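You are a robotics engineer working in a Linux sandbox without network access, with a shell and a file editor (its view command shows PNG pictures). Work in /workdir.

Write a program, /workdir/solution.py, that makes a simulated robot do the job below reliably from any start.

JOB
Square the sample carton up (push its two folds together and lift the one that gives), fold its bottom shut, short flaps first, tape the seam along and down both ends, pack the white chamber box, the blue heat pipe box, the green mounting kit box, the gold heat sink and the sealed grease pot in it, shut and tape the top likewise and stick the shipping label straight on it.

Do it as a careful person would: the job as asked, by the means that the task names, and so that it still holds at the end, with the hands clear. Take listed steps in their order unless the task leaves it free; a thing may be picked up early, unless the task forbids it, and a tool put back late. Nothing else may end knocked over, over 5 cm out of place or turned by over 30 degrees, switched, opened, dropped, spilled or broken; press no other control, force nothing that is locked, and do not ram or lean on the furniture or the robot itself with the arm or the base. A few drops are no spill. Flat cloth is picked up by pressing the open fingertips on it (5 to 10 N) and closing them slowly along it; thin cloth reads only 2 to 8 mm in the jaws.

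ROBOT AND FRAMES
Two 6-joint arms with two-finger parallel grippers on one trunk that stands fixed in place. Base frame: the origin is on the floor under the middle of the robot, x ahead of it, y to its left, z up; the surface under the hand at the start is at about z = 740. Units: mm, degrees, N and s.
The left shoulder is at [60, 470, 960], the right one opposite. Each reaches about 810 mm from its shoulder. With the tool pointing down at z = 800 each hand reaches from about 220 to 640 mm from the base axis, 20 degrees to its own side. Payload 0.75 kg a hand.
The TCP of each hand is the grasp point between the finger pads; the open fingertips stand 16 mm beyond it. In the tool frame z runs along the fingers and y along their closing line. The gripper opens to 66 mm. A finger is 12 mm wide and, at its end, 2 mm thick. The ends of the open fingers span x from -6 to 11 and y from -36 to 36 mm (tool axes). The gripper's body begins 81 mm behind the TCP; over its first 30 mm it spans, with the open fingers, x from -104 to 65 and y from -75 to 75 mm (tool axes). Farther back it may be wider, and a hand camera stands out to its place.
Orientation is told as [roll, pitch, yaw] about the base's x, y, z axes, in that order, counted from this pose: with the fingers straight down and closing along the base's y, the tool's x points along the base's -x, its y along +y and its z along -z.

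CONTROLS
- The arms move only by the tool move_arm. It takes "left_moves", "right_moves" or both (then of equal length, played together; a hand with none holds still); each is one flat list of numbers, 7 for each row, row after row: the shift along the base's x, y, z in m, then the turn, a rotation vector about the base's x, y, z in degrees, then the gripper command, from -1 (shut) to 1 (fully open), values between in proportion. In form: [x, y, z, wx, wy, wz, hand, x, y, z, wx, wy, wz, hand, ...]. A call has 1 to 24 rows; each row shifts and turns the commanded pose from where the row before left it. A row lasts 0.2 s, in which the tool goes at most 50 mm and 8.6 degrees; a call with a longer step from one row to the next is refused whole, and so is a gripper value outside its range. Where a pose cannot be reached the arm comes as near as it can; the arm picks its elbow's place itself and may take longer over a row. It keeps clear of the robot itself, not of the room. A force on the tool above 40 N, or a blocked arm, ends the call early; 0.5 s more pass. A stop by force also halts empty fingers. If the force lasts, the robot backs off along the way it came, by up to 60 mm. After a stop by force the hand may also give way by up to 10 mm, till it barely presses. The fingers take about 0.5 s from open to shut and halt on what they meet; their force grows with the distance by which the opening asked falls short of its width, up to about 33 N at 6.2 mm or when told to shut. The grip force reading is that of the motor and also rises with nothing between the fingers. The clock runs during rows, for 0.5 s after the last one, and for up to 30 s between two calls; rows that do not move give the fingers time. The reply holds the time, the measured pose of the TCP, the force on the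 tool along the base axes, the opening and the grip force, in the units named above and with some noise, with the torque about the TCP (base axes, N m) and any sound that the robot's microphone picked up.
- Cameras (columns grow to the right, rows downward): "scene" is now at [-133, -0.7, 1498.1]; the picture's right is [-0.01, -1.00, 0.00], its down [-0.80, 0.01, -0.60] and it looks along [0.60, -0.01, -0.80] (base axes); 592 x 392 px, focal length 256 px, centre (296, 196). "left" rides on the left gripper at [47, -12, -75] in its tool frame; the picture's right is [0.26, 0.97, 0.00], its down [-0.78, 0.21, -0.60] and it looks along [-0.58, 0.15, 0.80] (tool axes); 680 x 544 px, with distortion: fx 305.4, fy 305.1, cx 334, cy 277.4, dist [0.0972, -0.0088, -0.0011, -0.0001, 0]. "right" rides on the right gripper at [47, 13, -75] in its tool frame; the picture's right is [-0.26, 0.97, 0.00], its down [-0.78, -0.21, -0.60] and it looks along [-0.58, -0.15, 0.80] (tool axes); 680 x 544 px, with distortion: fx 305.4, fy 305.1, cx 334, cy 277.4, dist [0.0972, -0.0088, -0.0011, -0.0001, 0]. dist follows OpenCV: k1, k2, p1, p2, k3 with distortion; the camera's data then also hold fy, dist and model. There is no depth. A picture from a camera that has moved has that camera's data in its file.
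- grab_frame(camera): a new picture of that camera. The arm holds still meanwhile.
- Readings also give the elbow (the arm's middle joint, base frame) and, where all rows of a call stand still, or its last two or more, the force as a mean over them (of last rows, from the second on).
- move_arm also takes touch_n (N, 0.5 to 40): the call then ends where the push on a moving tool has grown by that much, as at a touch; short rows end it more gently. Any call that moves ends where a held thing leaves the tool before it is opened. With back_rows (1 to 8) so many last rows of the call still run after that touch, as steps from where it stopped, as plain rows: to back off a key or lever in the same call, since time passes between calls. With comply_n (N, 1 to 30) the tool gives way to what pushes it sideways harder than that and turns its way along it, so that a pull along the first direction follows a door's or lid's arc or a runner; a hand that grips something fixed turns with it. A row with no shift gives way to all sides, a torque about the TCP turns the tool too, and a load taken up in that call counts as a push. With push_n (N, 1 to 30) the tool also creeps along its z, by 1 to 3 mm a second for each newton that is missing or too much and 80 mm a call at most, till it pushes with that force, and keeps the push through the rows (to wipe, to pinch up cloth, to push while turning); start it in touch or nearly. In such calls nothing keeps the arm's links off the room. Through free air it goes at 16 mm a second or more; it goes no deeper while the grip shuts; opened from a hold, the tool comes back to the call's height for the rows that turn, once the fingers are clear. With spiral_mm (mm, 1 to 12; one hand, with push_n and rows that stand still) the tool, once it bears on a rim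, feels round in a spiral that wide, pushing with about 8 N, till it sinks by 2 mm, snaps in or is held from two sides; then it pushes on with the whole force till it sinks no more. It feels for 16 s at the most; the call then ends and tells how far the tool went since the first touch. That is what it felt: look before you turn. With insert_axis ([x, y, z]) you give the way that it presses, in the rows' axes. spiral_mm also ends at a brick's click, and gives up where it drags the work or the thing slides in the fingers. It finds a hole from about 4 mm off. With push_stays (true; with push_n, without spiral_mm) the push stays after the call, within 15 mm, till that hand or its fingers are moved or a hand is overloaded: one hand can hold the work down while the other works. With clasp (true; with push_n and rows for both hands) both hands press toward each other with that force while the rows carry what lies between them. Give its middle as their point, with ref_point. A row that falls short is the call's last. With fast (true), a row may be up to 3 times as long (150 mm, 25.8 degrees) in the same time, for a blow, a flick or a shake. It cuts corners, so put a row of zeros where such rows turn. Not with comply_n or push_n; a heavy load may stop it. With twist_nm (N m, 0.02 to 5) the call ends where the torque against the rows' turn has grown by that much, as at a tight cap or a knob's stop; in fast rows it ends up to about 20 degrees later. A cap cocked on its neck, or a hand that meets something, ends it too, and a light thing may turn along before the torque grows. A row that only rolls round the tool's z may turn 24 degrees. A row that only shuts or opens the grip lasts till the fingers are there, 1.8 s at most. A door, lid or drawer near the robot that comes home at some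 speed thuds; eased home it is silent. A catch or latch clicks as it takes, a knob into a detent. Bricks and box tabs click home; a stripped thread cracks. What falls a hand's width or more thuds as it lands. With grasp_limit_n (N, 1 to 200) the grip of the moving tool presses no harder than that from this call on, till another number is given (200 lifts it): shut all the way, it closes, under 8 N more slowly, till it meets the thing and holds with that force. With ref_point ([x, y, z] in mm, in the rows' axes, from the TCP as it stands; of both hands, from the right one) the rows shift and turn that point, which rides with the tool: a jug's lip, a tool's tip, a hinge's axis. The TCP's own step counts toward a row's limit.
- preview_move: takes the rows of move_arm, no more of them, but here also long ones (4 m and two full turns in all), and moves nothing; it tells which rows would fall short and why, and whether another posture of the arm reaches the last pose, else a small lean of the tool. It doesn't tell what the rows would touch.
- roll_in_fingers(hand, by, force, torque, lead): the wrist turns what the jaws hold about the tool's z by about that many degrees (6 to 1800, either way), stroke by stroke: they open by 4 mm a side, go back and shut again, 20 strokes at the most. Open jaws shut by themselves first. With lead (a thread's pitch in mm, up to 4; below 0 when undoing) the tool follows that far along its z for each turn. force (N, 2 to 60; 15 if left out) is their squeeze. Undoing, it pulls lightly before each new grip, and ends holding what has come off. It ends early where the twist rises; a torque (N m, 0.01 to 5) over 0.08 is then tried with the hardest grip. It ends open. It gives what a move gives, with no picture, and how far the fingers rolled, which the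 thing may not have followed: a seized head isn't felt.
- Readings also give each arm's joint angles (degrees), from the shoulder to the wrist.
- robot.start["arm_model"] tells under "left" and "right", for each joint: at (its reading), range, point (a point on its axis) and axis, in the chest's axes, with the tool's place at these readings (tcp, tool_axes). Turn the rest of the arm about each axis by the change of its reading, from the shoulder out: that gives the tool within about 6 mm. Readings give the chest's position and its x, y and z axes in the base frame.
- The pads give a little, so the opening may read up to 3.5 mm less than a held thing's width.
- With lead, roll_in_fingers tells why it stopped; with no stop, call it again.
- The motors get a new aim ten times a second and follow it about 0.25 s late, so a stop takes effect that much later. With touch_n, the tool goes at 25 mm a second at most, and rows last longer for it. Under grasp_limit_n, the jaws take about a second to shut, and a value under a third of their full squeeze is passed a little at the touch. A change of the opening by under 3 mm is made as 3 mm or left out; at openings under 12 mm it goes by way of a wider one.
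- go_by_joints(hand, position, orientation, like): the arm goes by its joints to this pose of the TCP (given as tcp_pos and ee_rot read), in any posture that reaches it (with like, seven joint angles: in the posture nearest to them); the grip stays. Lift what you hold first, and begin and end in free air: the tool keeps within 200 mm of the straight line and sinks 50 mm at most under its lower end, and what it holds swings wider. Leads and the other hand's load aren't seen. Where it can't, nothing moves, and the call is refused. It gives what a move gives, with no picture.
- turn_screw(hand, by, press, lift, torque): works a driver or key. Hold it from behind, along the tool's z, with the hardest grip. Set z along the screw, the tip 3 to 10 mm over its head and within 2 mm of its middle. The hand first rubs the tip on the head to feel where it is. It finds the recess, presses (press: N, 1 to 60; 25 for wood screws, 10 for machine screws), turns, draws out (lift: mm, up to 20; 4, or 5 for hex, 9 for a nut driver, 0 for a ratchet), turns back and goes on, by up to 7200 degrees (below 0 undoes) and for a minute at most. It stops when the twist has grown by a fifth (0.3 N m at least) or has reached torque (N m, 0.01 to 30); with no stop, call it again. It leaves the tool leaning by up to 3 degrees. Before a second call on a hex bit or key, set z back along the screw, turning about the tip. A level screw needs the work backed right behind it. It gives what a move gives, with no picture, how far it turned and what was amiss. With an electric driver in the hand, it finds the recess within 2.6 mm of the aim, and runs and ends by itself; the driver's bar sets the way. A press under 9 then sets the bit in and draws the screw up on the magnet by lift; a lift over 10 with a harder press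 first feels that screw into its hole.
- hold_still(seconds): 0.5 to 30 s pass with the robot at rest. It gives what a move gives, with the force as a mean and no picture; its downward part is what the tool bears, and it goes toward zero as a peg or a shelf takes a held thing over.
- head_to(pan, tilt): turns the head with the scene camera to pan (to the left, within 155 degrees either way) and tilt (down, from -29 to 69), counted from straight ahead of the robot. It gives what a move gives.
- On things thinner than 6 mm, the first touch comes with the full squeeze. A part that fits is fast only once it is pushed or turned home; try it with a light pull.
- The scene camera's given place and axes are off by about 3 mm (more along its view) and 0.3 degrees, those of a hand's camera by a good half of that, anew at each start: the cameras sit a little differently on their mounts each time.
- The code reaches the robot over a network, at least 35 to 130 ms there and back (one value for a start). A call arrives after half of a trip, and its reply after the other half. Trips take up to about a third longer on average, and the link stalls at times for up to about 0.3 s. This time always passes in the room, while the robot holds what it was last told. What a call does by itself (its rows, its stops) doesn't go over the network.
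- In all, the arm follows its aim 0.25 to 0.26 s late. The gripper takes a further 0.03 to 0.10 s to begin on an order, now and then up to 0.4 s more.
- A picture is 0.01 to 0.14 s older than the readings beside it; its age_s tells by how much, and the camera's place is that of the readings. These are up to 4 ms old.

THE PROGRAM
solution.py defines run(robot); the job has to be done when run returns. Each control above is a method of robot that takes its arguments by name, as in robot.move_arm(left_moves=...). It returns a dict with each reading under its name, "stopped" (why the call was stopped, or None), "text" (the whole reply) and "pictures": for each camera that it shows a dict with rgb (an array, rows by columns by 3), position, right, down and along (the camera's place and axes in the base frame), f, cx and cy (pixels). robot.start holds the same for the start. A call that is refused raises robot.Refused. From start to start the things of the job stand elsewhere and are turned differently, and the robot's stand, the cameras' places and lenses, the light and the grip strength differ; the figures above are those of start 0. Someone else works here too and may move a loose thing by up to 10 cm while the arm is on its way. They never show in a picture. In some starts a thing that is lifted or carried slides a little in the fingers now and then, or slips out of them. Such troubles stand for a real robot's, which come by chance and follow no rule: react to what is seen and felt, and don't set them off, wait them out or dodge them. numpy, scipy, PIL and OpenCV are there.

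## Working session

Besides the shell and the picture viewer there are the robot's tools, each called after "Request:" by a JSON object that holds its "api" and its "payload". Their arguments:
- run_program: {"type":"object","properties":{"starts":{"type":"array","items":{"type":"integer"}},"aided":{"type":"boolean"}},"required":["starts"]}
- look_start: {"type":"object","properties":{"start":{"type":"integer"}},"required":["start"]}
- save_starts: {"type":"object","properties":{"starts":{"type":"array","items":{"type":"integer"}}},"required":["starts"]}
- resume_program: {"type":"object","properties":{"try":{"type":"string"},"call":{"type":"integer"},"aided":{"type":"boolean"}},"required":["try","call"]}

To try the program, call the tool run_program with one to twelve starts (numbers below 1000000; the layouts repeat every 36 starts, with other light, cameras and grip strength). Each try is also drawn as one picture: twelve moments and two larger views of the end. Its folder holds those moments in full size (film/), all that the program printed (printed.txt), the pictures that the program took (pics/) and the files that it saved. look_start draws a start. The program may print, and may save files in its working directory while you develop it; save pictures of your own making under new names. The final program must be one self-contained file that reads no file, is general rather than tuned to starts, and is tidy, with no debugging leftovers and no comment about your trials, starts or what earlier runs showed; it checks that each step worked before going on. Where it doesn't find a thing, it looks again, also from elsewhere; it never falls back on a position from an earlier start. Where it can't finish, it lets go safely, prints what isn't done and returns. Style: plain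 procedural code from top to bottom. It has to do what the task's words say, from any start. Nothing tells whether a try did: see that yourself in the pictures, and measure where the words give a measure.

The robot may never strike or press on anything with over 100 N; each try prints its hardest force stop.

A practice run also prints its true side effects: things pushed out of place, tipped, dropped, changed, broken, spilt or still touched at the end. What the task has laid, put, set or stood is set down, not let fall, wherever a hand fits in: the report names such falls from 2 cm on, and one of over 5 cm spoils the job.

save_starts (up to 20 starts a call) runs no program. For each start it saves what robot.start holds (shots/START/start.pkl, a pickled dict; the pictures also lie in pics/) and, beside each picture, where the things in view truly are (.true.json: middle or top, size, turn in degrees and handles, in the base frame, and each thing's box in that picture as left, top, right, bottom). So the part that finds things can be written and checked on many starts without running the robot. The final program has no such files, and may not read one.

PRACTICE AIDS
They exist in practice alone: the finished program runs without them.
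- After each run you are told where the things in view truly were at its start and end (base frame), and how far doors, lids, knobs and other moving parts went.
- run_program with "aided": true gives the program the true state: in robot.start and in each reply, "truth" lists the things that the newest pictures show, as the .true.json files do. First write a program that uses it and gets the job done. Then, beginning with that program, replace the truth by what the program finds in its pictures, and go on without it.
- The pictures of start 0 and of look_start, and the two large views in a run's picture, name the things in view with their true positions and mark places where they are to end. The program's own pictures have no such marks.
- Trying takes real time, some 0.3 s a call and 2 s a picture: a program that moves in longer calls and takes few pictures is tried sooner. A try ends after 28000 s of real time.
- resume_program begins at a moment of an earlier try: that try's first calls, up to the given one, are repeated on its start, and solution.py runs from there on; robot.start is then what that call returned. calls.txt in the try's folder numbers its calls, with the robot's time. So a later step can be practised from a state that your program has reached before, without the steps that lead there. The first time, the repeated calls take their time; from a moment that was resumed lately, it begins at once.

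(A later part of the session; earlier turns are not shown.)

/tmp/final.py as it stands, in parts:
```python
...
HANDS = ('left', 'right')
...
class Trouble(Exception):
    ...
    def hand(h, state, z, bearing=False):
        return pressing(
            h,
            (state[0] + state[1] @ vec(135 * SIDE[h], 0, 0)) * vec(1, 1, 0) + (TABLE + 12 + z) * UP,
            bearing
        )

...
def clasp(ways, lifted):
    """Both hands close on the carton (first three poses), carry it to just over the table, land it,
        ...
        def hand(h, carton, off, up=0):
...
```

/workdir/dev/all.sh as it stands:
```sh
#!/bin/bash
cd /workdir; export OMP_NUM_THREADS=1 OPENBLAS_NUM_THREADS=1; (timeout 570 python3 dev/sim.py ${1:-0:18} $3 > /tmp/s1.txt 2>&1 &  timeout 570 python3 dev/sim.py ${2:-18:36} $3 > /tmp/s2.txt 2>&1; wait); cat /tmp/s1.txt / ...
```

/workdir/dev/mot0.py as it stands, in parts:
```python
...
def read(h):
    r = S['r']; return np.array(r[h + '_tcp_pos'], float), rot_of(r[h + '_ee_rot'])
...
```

```bash
cd /workdir && grep -n "rot_of" -r fin dev | head; python3 dev/tidy.py /tmp/final.py; sed -n 1920,1930p /tmp/final.py; grep -n "WIDTH" dev/tidy.py | head
```

```text
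fin/1_geometry.py:33:def rot_of(rpy): return Rotation.from_euler('xyz', rpy, degrees=True).as_matrix() @ DOWN
dev/mot.py:7:    r = S['reply']; return np.array(r[h + '_tcp_pos'], float), rot_of(r[h + '_ee_rot'])
dev/kin.py:10:def rot_of(rpy): return Rot.from_euler('xyz', rpy, degrees=True).as_matrix() @ DOWN
dev/mot0.py:7:    r = S['r']; return np.array(r[h + '_tcp_pos'], float), rot_of(r[h + '_ee_rot'])
dev/lib0.py:8:def rot_of(rpy): return Rot.from_euler('xyz', rpy, degrees=True).as_matrix() @ DOWN
dev/lib0.py:23:    r = S['r']; return np.array(r[h + '_tcp_pos'], float), rot_of(r[h + '_ee_rot'])
3354 lines; too long: [1926] ; unused: [] [] ; bare: unit cos sin Rx Ry Rz yaw_of rot_of other shoulder grown corners read_joints width rest shifted forget turned tape_bottom tape_top
            )

        clasp(
            {
                h: [
                    hand(h, way[0], 40, 70), hand(h, way[0], 22)
                ] + [hand(h, state, -9.5) for state in way] + [hand(h, way[-1], *off) for off in ((6, 0), (25, 0), (45, 60))]
                for h in HANDS
            },
            end
        )
4:WIDTH = 100
43:def fits(T, n): return n + len(join(T)) <= WIDTH
80:    if len(paragraphs) == 1 and n + len(paragraphs[0]) + 6 <= WIDTH: return [' ' * n + f'"""{paragraphs[0]}"""']
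82:    for i, p in enumerate(paragraphs): lines += [''] * bool(i) + textwrap.wrap('"""' * (i == 0) + p, WIDTH, initial_indent=' ' * n, subsequent_indent=' ' * n)
84:def remark(text, n): return textwrap.wrap(text, WIDTH, initial_indent=' ' * n + '# ', subsequent_indent=' ' * n + '# ')
138:    if i: out += ['', '', '# ' + '-' * (WIDTH - 2), '# ' + SECTIONS[i], '# ' + '-' * (WIDTH - 2), ''] + [''] * lines[0].startswith('def ')
141:print(len(out), 'lines; too long:', [i + 1 for i, l in enumerate(out) if len(l) > WIDTH], '; unused:', list(DOCS), list(NOTES), '; bare:', ' '.join(BARE))
```

```bash
cd /workdir && sed -n 1,200p /tmp/final.py
```

```text
"""Squares a sample carton up, tapes its bottom, packs it, tapes its top and labels it.

STEPS, at the end of this file, lists the steps in their order. Each step looks before it acts and
checks its result; after a failure the hands let go and the step is begun anew.

Lengths are in mm and angles in degrees, in the base frame unless said otherwise.
  h       a hand, 'left' or 'right'
  q, Q    an arm's six joint angles, and rows of them
  p, R    a place, and axes as the columns of a matrix
  pose    (place, axes, jaw opening or None) of a hand
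  box     (middle, axes, half sizes)
  carton  (middle, axes, angle between its walls)
  place   (x, y, yaw) of a thing on the table
"""

import re
from itertools import product

import cv2
import numpy as np
from scipy.ndimage import map_coordinates
from scipy.optimize import least_squares
from scipy.spatial.transform import Rotation

# The robot: its hands, the axes of a hand that points down, and the ranges of an arm's joints.
HANDS = ('left', 'right')
SIDE = {'left': -1.0, 'right': 1.0}
DOWN = np.diag([-1.0, 1.0, -1.0])
UP = np.array([0.0, 0.0, 1.0])
LIMITS = np.array([[-175, 175], [-104, 70], [2, 178], [-175, 175], [-105, 126], [-175, 175]], float)

# The table's height, and the carton: length and width, thickness of the card, depth of a flap, half
# the height of each wall, and how far its top and its ends lie from its middle.
TABLE = 740.0
LONG, WIDE, CARD, FLAP = 240.0, 170.0, 3.9, 86.3
HALF = (50.7, 46.8, 50.7, 46.8)
TOP, END = HALF[0] + CARD / 2, (LONG + CARD) / 2

# All that is known about the robot and the table; begin() fills it.
STATE = {}


class Trouble(Exception):
    """A step did not work."""


def need(condition, complaint):
    """Fails the step unless the condition holds."""
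    if not condition:
        raise Trouble(complaint)


def vec(*values):
    """An array of these numbers or rows."""
    return np.array(values, float)


def unit(v):
    return np.asarray(v, float) / np.linalg.norm(v)


def cos(degrees):
    return np.cos(np.radians(degrees))


def sin(degrees):
    return np.sin(np.radians(degrees))


def wrap(angle, period=360):
    """The angle, brought within half a period of zero."""
    return (angle + period / 2) % period - period / 2


def Rx(a):
    return vec((1, 0, 0), (0, cos(a), -sin(a)), (0, sin(a), cos(a)))


def Ry(a):
    return vec((cos(a), 0, sin(a)), (0, 1, 0), (-sin(a), 0, cos(a)))


def Rz(a):
    return vec((cos(a), -sin(a), 0), (sin(a), cos(a), 0), (0, 0, 1))


def turn_by(vector):
    """The matrix of a rotation vector."""
    return cv2.Rodrigues(np.radians(np.asarray(vector, float)))[0]


def turn_of(R):
    """The rotation vector of a matrix."""
    return np.degrees(Rotation.from_matrix(R).as_rotvec())


def yaw_of(R):
    return np.degrees(np.arctan2(R[1, 0], R[0, 0]))


def rot_of(rpy):
    return Rotation.from_euler('xyz', rpy, degrees=True).as_matrix() @ DOWN


def rpy_of(R):
    """A hand's axes as the robot's roll, pitch and yaw."""
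    return Rotation.from_matrix(R @ DOWN).as_euler('xyz', degrees=True)


def frame(z, y=None, x=None):
    """The axes that have this z, and their y or x as near as can be to the given one."""
    z = unit(z)
    if y is None:
        y = np.cross(z, x)
    y = unit(y - z * (y @ z))
    return np.column_stack([np.cross(y, z), y, z])


def other(h):
    return HANDS[h == 'left']


def shoulder(h):
    return vec(60, -470 * SIDE[h], 960)


def chain(h, q):
    """The tool's place and axes at joint angles q, and a point on each joint's axis with that axis.
    """
    R1 = Rz(q[0])
    R2 = R1 @ Ry(q[1])
    R3 = R2 @ Ry(q[2])
    R4 = R3 @ Rz(q[3])
    R5 = R4 @ Ry(q[4])
    R6 = R5 @ Rz(q[5])
    base = shoulder(h)
    elbow = base + R2 @ vec(59.55, 0, 300)
    wrist = elbow + 300 * R3[:, 2]
    axes = vec(R1[:, 2], R2[:, 1], R3[:, 1], R4[:, 2], R5[:, 1], R6[:, 2])
    return wrist + 199.7 * R6[:, 2], R6, vec(base, base, elbow, elbow, wrist, wrist), axes


def fk(h, q):
    """The tool's place and axes at joint angles q."""
    return chain(h, q)[:2]


def ik(h, pose, bend=1, margin=1.0):
    """Joint angles for a pose with the wrist bent the given way (1 or -1), or None."""
    p, R = pose[:2]
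    wrist = p - 199.7 * R[:, 2] - shoulder(h)
    upper, crook = np.hypot(59.55, 300), np.arctan2(59.55, 300)
    c = (wrist @ wrist - upper ** 2 - 300 ** 2) / (600 * upper)
    if abs(c) > 0.995:
        return None
    elbow = np.arccos(c)
    lift = np.arctan2(np.hypot(*wrist[:2]), wrist[2]) - np.arctan2(
        300 * np.sin(elbow), upper + 300 * c
    ) - crook
    arm = np.degrees([np.arctan2(wrist[1], wrist[0]), lift, elbow + crook])
    M = (Rz(arm[0]) @ Ry(arm[1] + arm[2])).T @ R
    roll, spin = (
        np.arctan2(bend * M[1, 2], bend * M[0, 2]), np.arctan2(bend * M[2, 1], -bend * M[2, 0])
    )
    q = np.concatenate([arm, np.degrees([roll, bend * np.arccos(np.clip(M[2, 2], -1, 1)), spin])])
    return q if np.all(q > LIMITS[:, 0] + margin) and np.all(q < LIMITS[:, 1] - margin) else None


def block(low, high):
    """The upright box between two corners."""
    return (vec(*low) + vec(*high)) / 2, np.eye(3), (vec(*high) - vec(*low)) / 2


def placed(boxes, p, R):
    """Boxes that are given in the frame p, R, in the base frame."""
    return [(p + R @ middle, R @ axes, half) for middle, axes, half in boxes]


def grown(boxes, by):
    return [(middle, axes, half + by) for middle, axes, half in boxes]


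def corners(half, middle=(0, 0, 0)):
    return vec(*middle) + np.array(
        [(x, y, z) for x in (-1, 1) for y in (-1, 1) for z in (-1, 1)]
    ) * half


def ring(x, y, z, radius):
    """Points on a level circle."""
    return np.array([(x + radius * cos(t), y + radius * sin(t), z) for t in range(0, 360, 15)])


def box_gap(points, boxes):
    """How far each point lies outside the nearest box. A box is (middle, axes, half sizes)."""
    middle, axes, half = (np.array(v) for v in zip(*boxes))
    d = np.abs((points.reshape(1, -1, 3) - middle[:, None]) @ axes) - half[:, None]
    return (
        np.linalg.norm(np.maximum(d, 0), axis=-1) + np.minimum(d.max(-1), 0)
    ).min(0).reshape(points.shape[:-1])
```

```bash
cd /workdir && sed -i '/^def rot_of/d' fin/1_geometry.py && grep -n "rot_of" dev/fv.py dev/all.sh dev/*.py | grep -v "mot0\|lib0\|kin.py\|mot.py" | head; grep -n "clasp({" fin/*.py; sed -n '/^STEPS/,$p' /tmp/final.py; cat dev/tidy.py | sed -n 1,80p
```

```text
fin/5_carton.py:91:        clasp({h: [hand(h, way[0], 40, 70), hand(h, way[0], 22)] + [hand(h, state, -9.5) for state in way] + [hand(h, way[-1], *off) for off in ((6, 0), (25, 0), (45, 60))] for h in HANDS}, end)
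fin/5_carton.py:154:        clasp({h: [shifted(hand(h, 0, p[2], 40), 90 * UP), hand(h, 0, p[2], 22)] + [hand(h, *state) for state in rising + sinking] for h in HANDS}, end)
STEPS, at the end of this file, lists the steps in their order. Each step looks before it acts and
checks its result; after a failure the hands let go and the step is begun anew.

Lengths are in mm and angles in degrees, in the base frame unless said otherwise.
  h       a hand, 'left' or 'right'
  q, Q    an arm's six joint angles, and rows of them
  p, R    a place, and axes as the columns of a matrix
  pose    (place, axes, jaw opening or None) of a hand
  box     (middle, axes, half sizes)
  carton  (middle, axes, angle between its walls)
  place   (x, y, yaw) of a thing on the table
"""

import re
from itertools import product

import cv2
import numpy as np
from scipy.ndimage import map_coordinates
from scipy.optimize import least_squares
from scipy.spatial.transform import Rotation

# The robot: its hands, the axes of a hand that points down, and the ranges of an arm's joints.
HANDS = ('left', 'right')
SIDE = {'left': -1.0, 'right': 1.0}
DOWN = np.diag([-1.0, 1.0, -1.0])
UP = np.array([0.0, 0.0, 1.0])
LIMITS = np.array([[-175, 175], [-104, 70], [2, 178], [-175, 175], [-105, 126], [-175, 175]], float)

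# The table's height, and the carton: length and width, thickness of the card, depth of a flap, half
# the height of each wall, and how far its top and its ends lie from its middle.
TABLE = 740.0
LONG, WIDE, CARD, FLAP = 240.0, 170.0, 3.9, 86.3
HALF = (50.7, 46.8, 50.7, 46.8)
TOP, END = HALF[0] + CARD / 2, (LONG + CARD) / 2

# All that is known about the robot and the table; begin() fills it.
STATE = {}


class Trouble(Exception):
    """A step did not work."""


def need(condition, complaint):
    """Fails the step unless the condition holds."""
    if not condition:
        raise Trouble(complaint)


def vec(*values):
    """An array of these numbers or rows."""
    return np.array(values, float)


def unit(v):
    return np.asarray(v, float) / np.linalg.norm(v)


def cos(degrees):
    return np.cos(np.radians(degrees))


def sin(degrees):
    return np.sin(np.radians(degrees))


def wrap(angle, period=360):
    """The angle, brought within half a period of zero."""
    return (angle + period / 2) % period - period / 2


def Rx(a):
    return vec((1, 0, 0), (0, cos(a), -sin(a)), (0, sin(a), cos(a)))


def Ry(a):
    return vec((cos(a), 0, sin(a)), (0, 1, 0), (-sin(a), 0, cos(a)))


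def Rz(a):
    return vec((cos(a), -sin(a), 0), (sin(a), cos(a), 0), (0, 0, 1))


def turn_by(vector):
    """The matrix of a rotation vector."""
    return cv2.Rodrigues(np.radians(np.asarray(vector, float)))[0]


def turn_of(R):
    """The rotation vector of a matrix."""
    return np.degrees(Rotation.from_matrix(R).as_rotvec())


def yaw_of(R):
    return np.degrees(np.arctan2(R[1, 0], R[0, 0]))


def rot_of(rpy):
    return Rotation.from_euler('xyz', rpy, degrees=True).as_matrix() @ DOWN


def rpy_of(R):
    """A hand's axes as the robot's roll, pitch and yaw."""
    return Rotation.from_matrix(R @ DOWN).as_euler('xyz', degrees=True)


def frame(z, y=None, x=None):
    """The axes that have this z, and their y or x as near as can be to the given one."""
    z = unit(z)
    if y is None:
        y = np.cross(z, x)
    y = unit(y - z * (y @ z))
    return np.column_stack([np.cross(y, z), y, z])


def other(h):
    return HANDS[h == 'left']


def shoulder(h):
    return vec(60, -470 * SIDE[h], 960)


def chain(h, q):
    """The tool's place and axes at joint angles q, and a point on each joint's axis with that axis.
    """
    R1 = Rz(q[0])
    R2 = R1 @ Ry(q[1])
    R3 = R2 @ Ry(q[2])
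    R4 = R3 @ Rz(q[3])
    R5 = R4 @ Ry(q[4])
    R6 = R5 @ Rz(q[5])
    base = shoulder(h)
    elbow = base + R2 @ vec(59.55, 0, 300)
    wrist = elbow + 300 * R3[:, 2]
    axes = vec(R1[:, 2], R2[:, 1], R3[:, 1], R4[:, 2], R5[:, 1], R6[:, 2])
    return wrist + 199.7 * R6[:, 2], R6, vec(base, base, elbow, elbow, wrist, wrist), axes


def fk(h, q):
    """The tool's place and axes at joint angles q."""
    return chain(h, q)[:2]


def ik(h, pose, bend=1, margin=1.0):
    """Joint angles for a pose with the wrist bent the given way (1 or -1), or None."""
    p, R = pose[:2]
    wrist = p - 199.7 * R[:, 2] - shoulder(h)
    upper, crook = np.hypot(59.55, 300), np.arctan2(59.55, 300)
    c = (wrist @ wrist - upper ** 2 - 300 ** 2) / (600 * upper)
    if abs(c) > 0.995:
        return None
    elbow = np.arccos(c)
    lift = np.arctan2(np.hypot(*wrist[:2]), wrist[2]) - np.arctan2(
        300 * np.sin(elbow), upper + 300 * c
    ) - crook
    arm = np.degrees([np.arctan2(wrist[1], wrist[0]), lift, elbow + crook])
    M = (Rz(arm[0]) @ Ry(arm[1] + arm[2])).T @ R
    roll, spin = (
        np.arctan2(bend * M[1, 2], bend * M[0, 2]), np.arctan2(bend * M[2, 1], -bend * M[2, 0])
    )
    q = np.concatenate([arm, np.degrees([roll, bend * np.arccos(np.clip(M[2, 2], -1, 1)), spin])])
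    return q if np.all(q > LIMITS[:, 0] + margin) and np.all(q < LIMITS[:, 1] - margin) else None


def block(low, high):
    """The upright box between two corners."""
    return (vec(*low) + vec(*high)) / 2, np.eye(3), (vec(*high) - vec(*low)) / 2


def placed(boxes, p, R):
    """Boxes that are given in the frame p, R, in the base frame."""
    return [(p + R @ middle, R @ axes, half) for middle, axes, half in boxes]


def grown(boxes, by):
    return [(middle, axes, half + by) for middle, axes, half in boxes]


def corners(half, middle=(0, 0, 0)):
    return vec(*middle) + np.array(
        [(x, y, z) for x in (-1, 1) for y in (-1, 1) for z in (-1, 1)]
    ) * half


def ring(x, y, z, radius):
    """Points on a level circle."""
    return np.array([(x + radius * cos(t), y + radius * sin(t), z) for t in range(0, 360, 15)])


def box_gap(points, boxes):
    """How far each point lies outside the nearest box. A box is (middle, axes, half sizes)."""
    middle, axes, half = (np.array(v) for v in zip(*boxes))
    d = np.abs((points.reshape(1, -1, 3) - middle[:, None]) @ axes) - half[:, None]
    return (
        np.linalg.norm(np.maximum(d, 0), axis=-1) + np.minimum(d.max(-1), 0)
    ).min(0).reshape(points.shape[:-1])


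def first_hit(boxes, origin, ways):
    """How many lengths each ray goes till it meets a box."""
    middle, axes, half = (np.array(v) for v in zip(*boxes))
    start = np.einsum('bij,bi->bj', axes, origin - middle)[:, None]
    way = ways @ axes
    way[np.abs(way) < 1e-9] = 1e-9
    one, two = (-half[:, None] - start) / way, (half[:, None] - start) / way
    enter, leave = np.minimum(one, two).max(2), np.maximum(one, two).min(2)
    return np.where((enter <= leave) & (enter > 0), enter, np.inf).min(0)


def carton_boards(angle, lower=0, long=(0, 0), short=(0, 0)):
    """Walls and flaps as boxes, with x along the first long wall and z along the tube.

    angle is that between the walls; lower, long and short tell how far the flaps at -z and at +z
    are folded in.
    """
    u = vec(cos(angle), sin(angle), 0)
    x = vec(1, 0, 0)
    lift = vec(0, CARD * max(0.0, u[0]) / 2, 0)
    boards = []
    walls = (
        (x, -u * WIDE / 2 - lift, LONG, long[0]),
        (u, x * LONG / 2 - lift, WIDE, short[0]),
        (-x, u * WIDE / 2 + lift, LONG, long[1]),
        (-u, -x * LONG / 2 + lift, WIDE, short[1])
    )
    for (along, middle, length, upper), half in zip(walls, HALF):
        inward = np.cross(UP, along)
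        boards.append(
            (
                middle,
                np.column_stack([along, inward, UP]),
                vec(length / 2 + CARD / 2 * (angle > 30), CARD / 2, half)
            )
        )
        for end, fold in ((-UP, lower), (UP, upper)):
            out = end * cos(fold) + inward * sin(fold)
            boards.append(
                (
                    middle + end * half + out * FLAP / 2,
                    np.column_stack([along, np.cross(out, along), out]),
                    vec(length / 2 - CARD, CARD / 2, FLAP / 2)
                )
            )
    return boards


def lying(x, y, yaw, angle=2):
    """A carton is (middle, axes, angle between its walls). This one lies on a long wall, its bottom
    towards the robot.
    """
    return (
        vec(x, y, TABLE + CARD / 2 * (1 + max(0, cos(angle))) + WIDE / 2 * sin(angle)),
        Rz(yaw) @ Rx(90),
        angle
    )


def standing(x, y, yaw, angle=90, up=0):
    """The carton on the edges of its top flaps."""
    return vec(x, y, TABLE + FLAP + HALF[0] + up), Rz(yaw), angle


def upright(x, y, yaw, angle=90):
    """The carton on its taped bottom."""
    return vec(x, y, TABLE + TOP), Rz(yaw), angle


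def shape(carton, long=(0, 0), short=(0, 0)):
    """The boxes of a carton whose upper long and short flaps are folded in so far."""
    on_bottom = carton[1][2, 2] > 0.9 and carton[0][2] < TABLE + FLAP
    return placed(carton_boards(carton[2], 90 * on_bottom, long, short), *carton[:2])


# --------------------------------------------------------------------------------------------------
# Finding things in pictures
# --------------------------------------------------------------------------------------------------

# The sizes of the goods, and the part of the table on which things are sought.
SIZES = {
    'white': vec(100, 56, 28), 'gold': vec(70, 50, 30), 'green': vec(70, 45, 30),
    'pot': vec(43, 43, 34), 'blue': vec(170, 34, 26)
}
AREA = (190, 770, -640, 620)


def camera_of(picture):
    """A camera's place and lens, with its picture and maps of how light and how brown it is."""
    u, _, v = np.linalg.svd(
        np.column_stack([picture['right'], picture['down'], picture['along']]).astype(float)
    )
    rgb = np.asarray(picture['rgb'], np.float32)
    soft = cv2.GaussianBlur(rgb, (0, 0), 0.7)
    red, blue, light = soft[..., 0], soft[..., 2], soft.max(2)
    grey = (light > 90) & (light < 248) & (red < 1.45 * blue) & (blue < 1.3 * red)
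    warm = red - blue * (np.median(red[grey] / blue[grey]) if grey.sum() > 100 else 1.1)
    lens = vec(
        (picture['f'], 0, picture['cx']),
        (0, picture.get('fy', picture['f']), picture['cy']),
        (0, 0, 1)
    )
    return dict(
        p=vec(*picture['position']),
        R=u @ v,
        lens=lens,
        dist=vec(*picture.get('dist', [0] * 5)),
        rgb=rgb,
        warm=warm,
        share=warm / (red + 12),
        light=light,
        dark=0.3 * np.percentile(light, 90),
        blind=[]
    )


def project(cam, points):
    """The pixels at which points show; those behind the camera fall outside its picture."""
    c = (np.asarray(points, float) - cam['p']) @ cam['R']
    z = np.maximum(c[..., 2], 1e-3)
    x, y = c[..., 0] / z, c[..., 1] / z
    k1, k2, p1, p2 = cam['dist'][:4]
    r2 = np.minimum(x * x + y * y, 3.5)
    gain = 1 + k1 * r2 + k2 * r2 * r2
    bent = np.stack(
        [
            x * gain + 2 * p1 * x * y + p2 * (r2 + 2 * x * x),
            y * gain + p1 * (r2 + 2 * y * y) + 2 * p2 * x * y
        ],
        -1
    )
    return bent * cam['lens'].diagonal()[:2] + cam['lens'][:2, 2]


def rays(cam, pixels):
    """The directions in which the camera sees these pixels."""
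    flat = cv2.undistortPoints(
        np.asarray(pixels, float).reshape(-1, 1, 2), cam['lens'], cam['dist']
    ).reshape(-1, 2)
    ways = np.column_stack([flat, np.ones(len(flat))]) @ cam['R'].T
    return ways / np.linalg.norm(ways, axis=1, keepdims=True)


def sample(image, pixels):
    """An image's values at these pixels."""
    pixels = np.clip(pixels, -9, 9999).astype(np.float32)
    return cv2.remap(image, pixels[..., 0], pixels[..., 1], cv2.INTER_LINEAR)


def level_grid(z, box, cell):
    """Points over the rectangle (x from, x to, y from, y to) at height z."""
    X, Y = np.meshgrid(
        np.arange(box[0], box[1], cell), np.arange(box[2], box[3], cell), indexing='ij'
    )
    return np.stack([X, Y, np.full(X.shape, float(z))], -1)


def top_view(cam, image, z, box, cell):
    """The picture laid on the level plane at height z; rows run along x and columns along y."""
    return sample(image, project(cam, level_grid(z, box, cell)))


def balanced(cam):
    """The picture with the bare table's colour as (1, 1, 1)."""
    if 'even' not in cam:
        seen = top_view(cam, cam['rgb'], TABLE, (230, 680, -560, 440), 6).reshape(-1, 3)
        light = seen.max(1)
        bare = seen[(light > cam['dark']) & (light < 1.7 * seen.min(1))]
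        cam['even'] = (
            (cam['rgb'] + 0.5) / (np.median(bare, 0) if len(bare) > 20 else np.float32(150))
        )
    return cam['even']


def edge_marks(boards, gap):
    """Points along the boards' edges: board, axis of the edge, and place in shares of the half
    sizes.
    """
    marks = []
    for i, (_, _, half) in enumerate(boards):
        for k in np.flatnonzero(half > 5):
            n = max(2, int(2 * half[k] / gap))
            marks += [
                (i, k, *np.roll([(j + 0.5) / n * 2 - 1, a, b], k))
                for a in (-1, 1)
                for b in (-1, 1)
                for j in range(n)
            ]
    return np.array(marks)


def mark_points(boards, marks):
    """Where the marks are, and which way their edges run."""
    middle, axes, half = (np.array(v) for v in zip(*boards))
    i = marks[:, 0].astype(int)
    return (
        middle[i] + np.einsum('nij,nj->ni', axes[i], half[i] * marks[:, 2:]),
        axes[i, :, marks[:, 1].astype(int)]
    )


def outline(cam, boards, marks):
    """The marks that lie on the boards' outline in this picture, their pixels and the outward
    directions there.
    """
    points, along = mark_points(boards, marks)
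    sight = points - cam['p']
    far = np.linalg.norm(sight, axis=1)
    pixels = project(cam, points)
    keep = (
        np.all((pixels > 3) & (pixels < vec(*cam['light'].shape[::-1]) - 4), axis=1)
        & (sight @ cam['R'][:, 2] > 0.45 * far)
    )
    points, along, sight, far, pixels, marks = (
        v[keep] for v in (points, along, sight, far, pixels, marks)
    )
    out = np.cross(sight / far[:, None], along)
    size = np.linalg.norm(out, axis=1)
    out /= np.maximum(size, 1e-6)[:, None]
    hit = [
        np.isfinite(first_hit(boards, cam['p'], sight + out * by)) for by in (0.25, -0.25, 6, -6)
    ]
    out *= np.where(hit[0], -1, 1)[:, None]
    keep = (hit[0] != hit[1]) & np.where(hit[0], ~hit[3], ~hit[2]) & (size > 0.25)
    normal = (project(cam, points + along) - pixels)[:, ::-1] * vec(1, -1)
    normal /= np.linalg.norm(normal, axis=1, keepdims=True) + 1e-9
    normal *= np.sign(((project(cam, points + out) - pixels) * normal).sum(1))[:, None]
    return marks[keep], pixels[keep], normal[keep]


def card_edges(cam, pixels, normal, reach):
    """Whether brown card ends within reach of each pixel, along its normal, and how far off."""
< truncated lines 435-3053 >
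...turn float(np.median(share[10:15]) - np.median(np.append(share[:5], share[-5:])))


def tape_gaps(posture):
    """The stretches of the seam on which no tape is seen."""
    see_carton(posture, 90, 90)
    p, R, _ = STATE['carton']
    scene = look('scene')
    far = (
        view('right', p + R @ vec(250, -110, 150), p + R @ vec(END, 0, 20))
        or view('right', p + R @ vec(200, -150, 190), p + R @ vec(END, 0, 20))
    )
    spots = [
        ('the top', scene, [(x + d, TOP + 2) for d in (-4, 0, 4)]) for x in range(-110, 111, 20)
    ]
    for name, cams, x in (('the far end', far, END + 2), ('the near end', [scene], -END - 2)):
        spots += [
            (name, cam, [(x, TOP - z + d) for d in (-3, 0, 3)])
            for z in (15, 31, 50)
            for cam in cams
        ]
    return sorted({name for name, cam, where in spots if tape_shows(cam, where) < 0.07})


def tape_seam(posture):
    """Tapes the seam that lies uppermost, along and down both ends, and looks that the tape is
    there.
    """
    see_carton(posture, (52, 90), 90)
    take_gun()
    lay_tape()
    put_gun()
    gaps = tape_gaps(posture)
    need(not gaps, 'tape is lacking on ' + ' and '.join(gaps))
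    need(STATE['sounds'][-1:] == ['snap'], 'the tape was not cut')


def tape_bottom():
    tape_seam(standing)


def tape_top():
    tape_seam(upright)


# --------------------------------------------------------------------------------------------------
# The label
# --------------------------------------------------------------------------------------------------


def label_hand(label, turn, side, pitch, shift, jaw):
    """The hand whose fingers, one above the other, pinch the label's near end."""
    p, R = label
    axes = R @ Rx(-pitch) @ Rz(turn)
    return at_tip(
        p + R @ (vec(np.clip(0.6 * turn, -25, 25), -45, 0) + shift),
        frame(axes[:, 1], x=side * axes[:, 0]),
        jaw
    )


def peel_way(label, turn, side, pitch):
    """The poses that slip a finger under the label's end, raise that end to the fingers' slope, and
    draw the label off its feeder.
    """
    back = Rz(turn) @ vec(0, -1, 0)
    entry = vec(0, 15 * sin(pitch) - 3, 0)
    pinch = 26 * vec(0, 1 - cos(pitch), sin(pitch))
    way = [
        label_hand(label, turn, side, pitch, shift, 30)
        for shift in (entry + 45 * back + 10 * UP, entry + 30 * back, entry, pinch)
    ]
    return way + [
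        label_hand(label, turn, side, pitch, pinch + vec(0, -y, z), 0)
        for y, z in ((8, 1), (25, 4), (50, 12), (70, 35), (80, 80))
    ]


def lay_way(target, turn, side, pitch):
    """The poses that set the label's drooping end down, swing its held end down after it, and slip
    out from under it.
    """
    back = Rz(turn) @ vec(0, -1, 0)
    slope = 15 + 0.9 * pitch

    def swung(slope, up=0):
        return label_hand(
            target, turn, side, pitch, vec(0, 100 * (1 - cos(slope)), 100 * sin(slope) + up), 0
        )

    way = [swung(slope, 50), swung(slope, 15)] + [
        swung(angle) for angle in np.linspace(slope - 2, 7.5, 4)
    ]
    return way + [
        label_hand(target, turn, side, pitch, by * back + (z + 0.01 * by * (pitch - 10)) * UP, 12)
        for by, z in ((0, 13), (15, 12), (35, 12), (60, 18), (70, 70))
    ]


def label_plan():
    """The pinch that leaves the arm most room: the label's target, both ways, and the joint angles
    at which they begin.
    """
    x, y, yaw = STATE['places']['label']
    label = vec(x, y, TABLE + 75), Rz(yaw)
    p, R, _ = STATE['carton']
    best = (-20,)

    def freest(ways, cost):
        options = [(-99,)]
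        for pitch, way in ways.items():
            Q, room = plan('right', way)
            if Q is None:
                continue
            gap = min(
                clearance('right', Q, obstacles('label'), 30, False).min(),
                clearance('right', Q, obstacles('label', 'carton'), 30).min()
            )
            options.append(
                (min(room + 4, gap - 3, 12) - cost * pitch - 3 * (Q[0, 4] < 0), way, Q[0])
            )
        return max(options, key=lambda option: option[0])

    for turn in (-60, -50, -40, -30, -20, -10, 10, 20, 30, 40, 50):
        target = p + R @ vec(0, -41, TOP), R @ Rz(-90 * np.sign(turn))
        for side in (1, -1):
            take = freest(
                {pitch: peel_way(label, turn, side, pitch) for pitch in (14, 20, 26, 32, 40, 48)},
                0.1
            )
            lay = freest(
                {pitch: lay_way(target, turn, side, pitch) for pitch in (10, 20, 30, 38)}, 0.2
            )
            score = take[0] + lay[0] - 0.03 * abs(turn + 40)
            if score > best[0]:
                best = score, target, take[1], lay[1], take[2], lay[2]
    need(len(best) > 1, 'the label cannot be reached')
    return best[1:]


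def peel(way, over):
    """Pinches the label and draws it off."""
    travel(right=(over, 30))
    settle('right')
    track(15, right=way[1:2] * 2)
    settle('right')
    track(10, right=way[2:3] * 2 + way[3:4] * 2)
    jaws(right=0)
    carry('right', balls=vec((0, 0, 45, 35), (0, 0, 85, 50)))
    track(12, right=way[4:])
    need(width('right') < 3, 'the fingers did not shut on the label')


def label_shows():
    """How well the left hand's camera sees a label lying on the carton's right long flap."""
    p, R, _ = STATE['carton']
    middle = p + R @ vec(0, -41, TOP + 2)
    cams = [overview()] + view('left', middle + vec(0, 70, 250), middle)
    return locate(cams, 'stuck label', [], middle, 45, middle[2])[1]


def stick_label():
    """Sticks the label on a long top flap, in line with the carton's edges."""
    see_carton(upright, 90, 90)
    know(['label'])
    x, y, _ = STATE['places']['label']
    if view('right', (x - 110, y - 30, TABLE + 290), (x, y, TABLE + 75)):
        close_look('right', 'label')
    target, take, lay, over_feeder, over_carton = label_plan()
    a = STATE['carton'][1][:, 1]

    def thumb(y, z, x=0):
        return at_tip(
            target[0] + target[1] @ vec(x, y, z) - 0.2 * min(z, 0) * a, leaning(a, 30), 0, 8
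        )

    def dab(y, x=0):
        return [thumb(y, z, x) for z in (14, -11, -11, 14)]

    # The right hand fetches the label and lays it down.
    peel(take, over_feeder)
    travel(right=(over_carton, 0))
    carry('right')
    settle('right')
    track(15, right=lay[1:2] * 2)
    settle('right')
    track(8, right=lay[2:6] + lay[5:6])

    # The left hand presses its free part on, so that the right can let go, and then all of it.
    reach(left=[thumb(42, 50)])
    track(12, left=dab(42) + dab(20) + dab(0)[:3])
    track(8, right=lay[6:7] * 2 + lay[7:9])
    track(20, right=lay[9:])
    spots = [(-20, 0), (-36, 0)] + [(y, x) for y in (-49, 49) for x in (-24, 0, 24)]
    track(
        12,
        left=[thumb(0, 14)] + [pose for spot in spots for pose in dab(*spot)] + [thumb(49, 60, 24)]
    )
    need(label_shows() > 1.2, 'the label is not seen on the carton')


# --------------------------------------------------------------------------------------------------
# The job
# --------------------------------------------------------------------------------------------------


def begin(robot):
    """Fills the state and turns the head to the table."""
    STATE.update(
        robot=robot, reply=robot.start, things={'leaflet': []}, places={}, packed=[], unsure=set(),
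        doubted=set(), aloft=False, pan=0, sounds=[]
    )
    STATE.update({key: {} for key in ('aim', 'goal', 'way', 'trim', 'load', 'held')})
    STATE['gun held'] = STATE['way back'] = None
    STATE['gun amiss'] = np.zeros(3)
    STATE.update(
        offset={h: np.zeros(6) for h in HANDS},
        fix={name: np.zeros(6) for name in HANDS + ('scene',)},
        jaw={h: 66.0 for h in HANDS}
    )
    for h in HANDS:
        carry(h)
        take_stock(h)
    STATE['reply'] = robot.head_to(pan=0, tilt=52)


def let_go():
    """Sets down whatever the hands still hold, opens them and draws them clear."""
    if STATE['gun held'] is not None and width('right') > 15:
        for h in ('right', 'left'):
            draw_back(h, 40 * UP)
        park('left')
        put_gun()
    if STATE['way back'] and width(STATE['way back'][0]) > 15:
        h, way = STATE['way back']
        draw_back(h, 60 * UP)
        travel(**{h: (solve(h, way[0]), 0)})
        set_down(h, way, 66)
    if STATE['aloft']:
        land(min(goal(h)[0][2] for h in HANDS) - TABLE - 60, *HANDS)
    STATE['aloft'] = False
    STATE['gun held'] = STATE['way back'] = None
    for h in HANDS:
        carry(h)
        jaws(**{h: min(66, max(STATE['jaw'][h], width(h) + 14))})
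    for h in HANDS:
        draw_back(h, 15 * UP - 45 * goal(h)[1][:, 2])
    park(*HANDS)


def draw_back(h, by):
    """Shifts a hand that is at work, if it can go there."""
    if (
        np.abs(STATE['goal'][h] - PARKED[h]).max() > 4
        and ik(h, shifted(goal(h), by), np.sign(STATE['goal'][h][4])) is not None
    ):
        go(step=12, **{h: shifted(goal(h), by)})


# Each step, how often it may be tried, and its name for the report.
STEPS = (
    (survey, 3, 'finding the things'),
    (clear_table, 10, 'clearing the table'),
    (square_up, 8, 'squaring the carton up'),
    (stand_up, 2, 'standing it bottom upward'),
    (fold_short, 2, 'folding the short bottom flaps'),
    (steer, 3, 'turning it for the tape'),
    (fold_long, 2, 'folding the long bottom flaps'),
    (tape_bottom, 6, 'taping the bottom'),
    (turn_over, 2, 'turning the carton over'),
    (fold_out, 2, 'opening its top'),
    (pack, 12, 'packing the goods'),
    (shut_top, 2, 'shutting the top'),
    (tape_top, 6, 'taping the top'),
    (stick_label, 3, 'sticking the label on')
)


def succeeds(step, tries):
    """Does a step; after a failure it lets go and begins it anew."""
    for _ in range(tries):
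        try:
            step()
            return True
        except (Trouble, STATE['robot'].Refused) as trouble:
            print(f'{step.__name__}: {trouble}')
        try:
            let_go()
        except (Trouble, STATE['robot'].Refused) as trouble:
            print(f'letting go: {trouble}')
    return False


def run(robot):
    """Does the steps in their order, and tells what is left if one cannot be done."""
    begin(robot)
    for n, (step, tries, _) in enumerate(STEPS):
        if not succeeds(step, tries):
            print('Not done: ' + '; '.join(words for _, _, words in STEPS[n:]) + '.')
            return
    park(*HANDS)
    print('The carton is packed, taped and labelled.')
"""fin/*.py -> one tidy file"""
import ast, io, tokenize, glob, re, sys, textwrap, keyword
exec(open('/workdir/dev/docs.py').read())
WIDTH = 100
OPEN, CLOSE = '([{', ')]}'
def toks(text):
    out = []; pos = 0; T = [t for t in tokenize.generate_tokens(io.StringIO(text).readline) if t.string.strip() or t.type == tokenize.FSTRING_MIDDLE]; i = 0
    while i < len(T):
        t = T[i]; a, b = t.start[1], t.end[1]
        if t.type == tokenize.FSTRING_START:
            while T[i].type != tokenize.FSTRING_END: i += 1
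            b = T[i].end[1]
        out.append((text[pos:a], text[a:b])); pos = b; i += 1
    return out
def join(T): return ''.join(a + b for a, b in T).strip()
def top(T):
    d = 0
    for i, (_, s) in enumerate(T):
        if s in CLOSE and len(s) == 1: d -= 1
        if d == 0: yield i, s
        if s in OPEN and len(s) == 1: d += 1
def delims(T):
    out = []; skip = None; comp = False
    for i, s in top(T):
        if skip:
            if s == skip: skip = None
            continue
        prev = T[i - 1][1] if i else None
        binary = prev is not None and (prev in (')', ']', '}') or (re.match(r'[\w\'"]', prev) and (not keyword.iskeyword(prev) or prev in ('None', 'True', 'False'))))
        if s == 'lambda': skip = ':'
        elif s == 'for': comp = True; skip = 'in'; out.append((20, i))
        elif s == 'if': out.append((20 if comp else 16, i))
        elif s == 'else': out.append((16, i))
        elif s == ',': out.append((18, i + 1))
        elif s == 'or': out.append((14, i))
        elif s == 'and': out.append((13, i))
        elif s in ('<', '>', '<=', '>=', '==', '!='): out.append((10, i))
        elif s == '|': out.append((9, i))
        elif s == '&': out.append((7, i))
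        elif s in '+-' and binary: out.append((5, i))
        elif s in ('*', '/', '@', '%', '//') and binary: out.append((4, i))
    return [(p, i) for p, i in out if 0 < i < len(T)]
def fits(T, n): return n + len(join(T)) <= WIDTH
def pairs(T):
    marks = [(i, s) for i, s in top(T) if len(s) == 1 and s in OPEN + CLOSE]
    return [(a[0], b[0]) for a, b in zip(marks[::2], marks[1::2]) if b[0] > a[0] + 1]
def bracket(T, n, first=0, inner=False):
    options = [(a, b) for a, b in pairs(T) if a >= first and fits(T[:a + 1], n) and not (a and T[a][1] == '[' and re.match(r'[\w)\]]', T[a - 1][1]) and not keyword.iskeyword(T[a - 1][1]) and len(join(T[a:b])) < 40)]
    if not options: return None
    a, b = max(options, key=lambda p: len(join(T[p[0]:p[1]])))
    tail = [' ' * n + join(T[b:])]
    return [' ' * n + join(T[:a + 1])] + inside(T[a + 1:b], n + 4) + tail
def inside(T, n):
    if fits(T, n): return [' ' * n + join(T)]
    D = delims(T); best = max((p for p, _ in D), default=0)
    if best <= 10 or any(s == ':' for _, s in top(T)) and best < 18:
        lines = bracket(T, n)
        if lines and (not D or len(lines[-1].strip()) < 14 and len(lines[0].strip()) < 45 or any(s == ':' for _, s in top(T))): return lines
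    if not D: return [' ' * n + join(T)]
    cuts = [0] + [i for p, i in D if p == best] + [len(T)]; pieces = [T[a:b] for a, b in zip(cuts, cuts[1:])]
    fill = best not in (20, 16) and max(len(join(p)) for p in pieces) <= (28 if best == 18 else 60); lines = []; row = []
    for piece in pieces:
        if row and not (fill and fits(row + piece, n)): lines += inside(row, n); row = []
        row = row + piece
    return lines + inside(row, n)
def logical(text, n):
    T = toks(text)
    if fits(T, n): return [' ' * n + text]
    word = T[0][1]; end = len(T) - (T[-1][1] == ':')
    if word in ('return', 'if', 'elif', 'while'): start = 1
    elif word == 'for': start = next(i for i, s in top(T) if s == 'in') + 1
    else: start = max([i + 1 for i, s in top(T) if s in ('=', '+=', '-=', '*=', '/=')], default=0)
    D = delims(T[start:end]) if word != 'def' else []
    lines = bracket(T, n, start)
    if lines and (not D or not fits(T[start:end], n + 4) and max(p for p, _ in D) <= 5 and len(lines[-1].strip()) < 12 and len(D) < 3): return lines
    assert start, text
    return [' ' * n + join(T[:start]) + ' ('] + inside(T[start:end], n + 4) + [' ' * n + ')' + join(T[end:])]
def doc(text, n):
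    paragraphs = [' '.join(p.split()) for p in text.strip().split('\n\n')]
    if len(paragraphs) == 1 and n + len(paragraphs[0]) + 6 <= WIDTH: return [' ' * n + f'"""{paragraphs[0]}"""']
```

```bash
cd /workdir && python3 - <<'E'
p='fin/5_carton.py'; s=open(p).read()
a="        clasp({h: [hand(h, way[0], 40, 70), hand(h, way[0], 22)] + [hand(h, state, -9.5) for state in way] + [hand(h, way[-1], *off) for off in ((6, 0), (25, 0), (45, 60))] for h in HANDS}, end)\n"
b="        stations = [(way[0], 40, 70), (way[0], 22)] + [(state, -9.5) for state in way]\n        stations += [(way[-1], *off) for off in ((6, 0), (25, 0), (45, 60))]\n        clasp({h: [hand(h, *station) for station in stations] for h in HANDS}, end)\n"
assert s.count(a)==1; open(p,'w').write(s.replace(a,b))
E
sed -n 72,96p fin/5_carton.py; python3 dev/tidy.py /tmp/final.py && python3 -m py_compile /tmp/final.py && grep -n -i "truth\|open(\|log(\|start [0-9]\|trial\|debug\|imwrite" /tmp/final.py | head; cp /tmp/final.py solution.py; cp -r fin fin_bak7
```

```text
    track(right=[arc(t) for t in [*np.linspace(88, 139, 10)[1:]] + [139] * 15])
    track(right=[arc(t, 2) for t in np.linspace(139, 104, 7)[1:]] + [arc(t, up, 14) for t, up in ((98, 6), (93, 11), (88, 20), (85, 40), (85, 75))])
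    middle = c - 85 * e + 20 * a; note_carton(lying(middle[0], middle[1], yaw_of(R), 90)); see_carton(lying)
    need(75 < S['carton'][2] < 108, 'the carton did not stay open')
def clasp(ways, lifted):
    """Both hands close on the carton (first three poses), carry it to just over the table, land it, and draw off (last three)."""
    reach(**ways); go(wait=1, **{h: way[1] for h, way in ways.items()}); settle(*HANDS)
    go(step=7, wait=1, **{h: way[2] for h, way in ways.items()}); S['aloft'] = True
    track(**{h: way[3:-3] + way[-4:-3] for h, way in ways.items()}); down = land(27, *HANDS); S['aloft'] = False; note_carton(lifted)
    track(**{h: dense([shifted(pose, (3 - down) * UP) for pose in way[-3:]]) for h, way in ways.items()})
def stand_up():
    """Clasps the tube by its short walls and stands it bottom upward."""
    if S['carton'][1][2, 2] < 0.5:
        see_carton(lying); p, R, _ = S['carton']; end = standing(*S['fold at'])
        halfway = A(*(p + end[0])[:2] / 2, TABLE + 182), Rz((yaw_of(R) + S['fold at'][2]) / 2) @ Rx(45), 90
        way = between([(p, R, 90), (p + 40 * UP, R, 90), halfway] + [standing(*S['fold at'], up=up) for up in (26, 16, 10)])
        def hand(h, carton, off, up=0):
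            normal, w = A(SIDE[h], 0, 0), A(0, -0.9, 0.436); axes = carton[1] @ frame(w * sin(6) - normal * cos(6), x=w + 0.5 * normal)
            return at_tip(carton[0] + carton[1] @ (normal * (LONG / 2 + CARD + off) + A(0, 35, 0)) + up * UP, axes, 66, -3)
        stations = [(way[0], 40, 70), (way[0], 22)] + [(state, -9.5) for state in way]
        stations += [(way[-1], *off) for off in ((6, 0), (25, 0), (45, 60))]
        clasp({h: [hand(h, *station) for station in stations] for h in HANDS}, end)
    see_carton(standing)
def hinge_of(carton, wall):
    """The middle of the hinge of a wall's upper flap, and its axes: along the hinge, inward, and out of the tube."""
3344 lines; too long: [] ; unused: [] [] ; bare: unit cos sin Rx Ry Rz yaw_of other shoulder grown corners read_joints width rest shifted forget turned tape_bottom tape_top
600:    light = np.log(cam['light'] + 20)
670:        field, soft, least = np.log(view.min(2) + 0.08), 0.05, 0.2
672:        field, soft, least = np.log(view.min(2) + 0.5) * (1 if colour == 'light' else -1), 0.12, 0
1807:    def crack_open():
1838:        start = crack_open()
```

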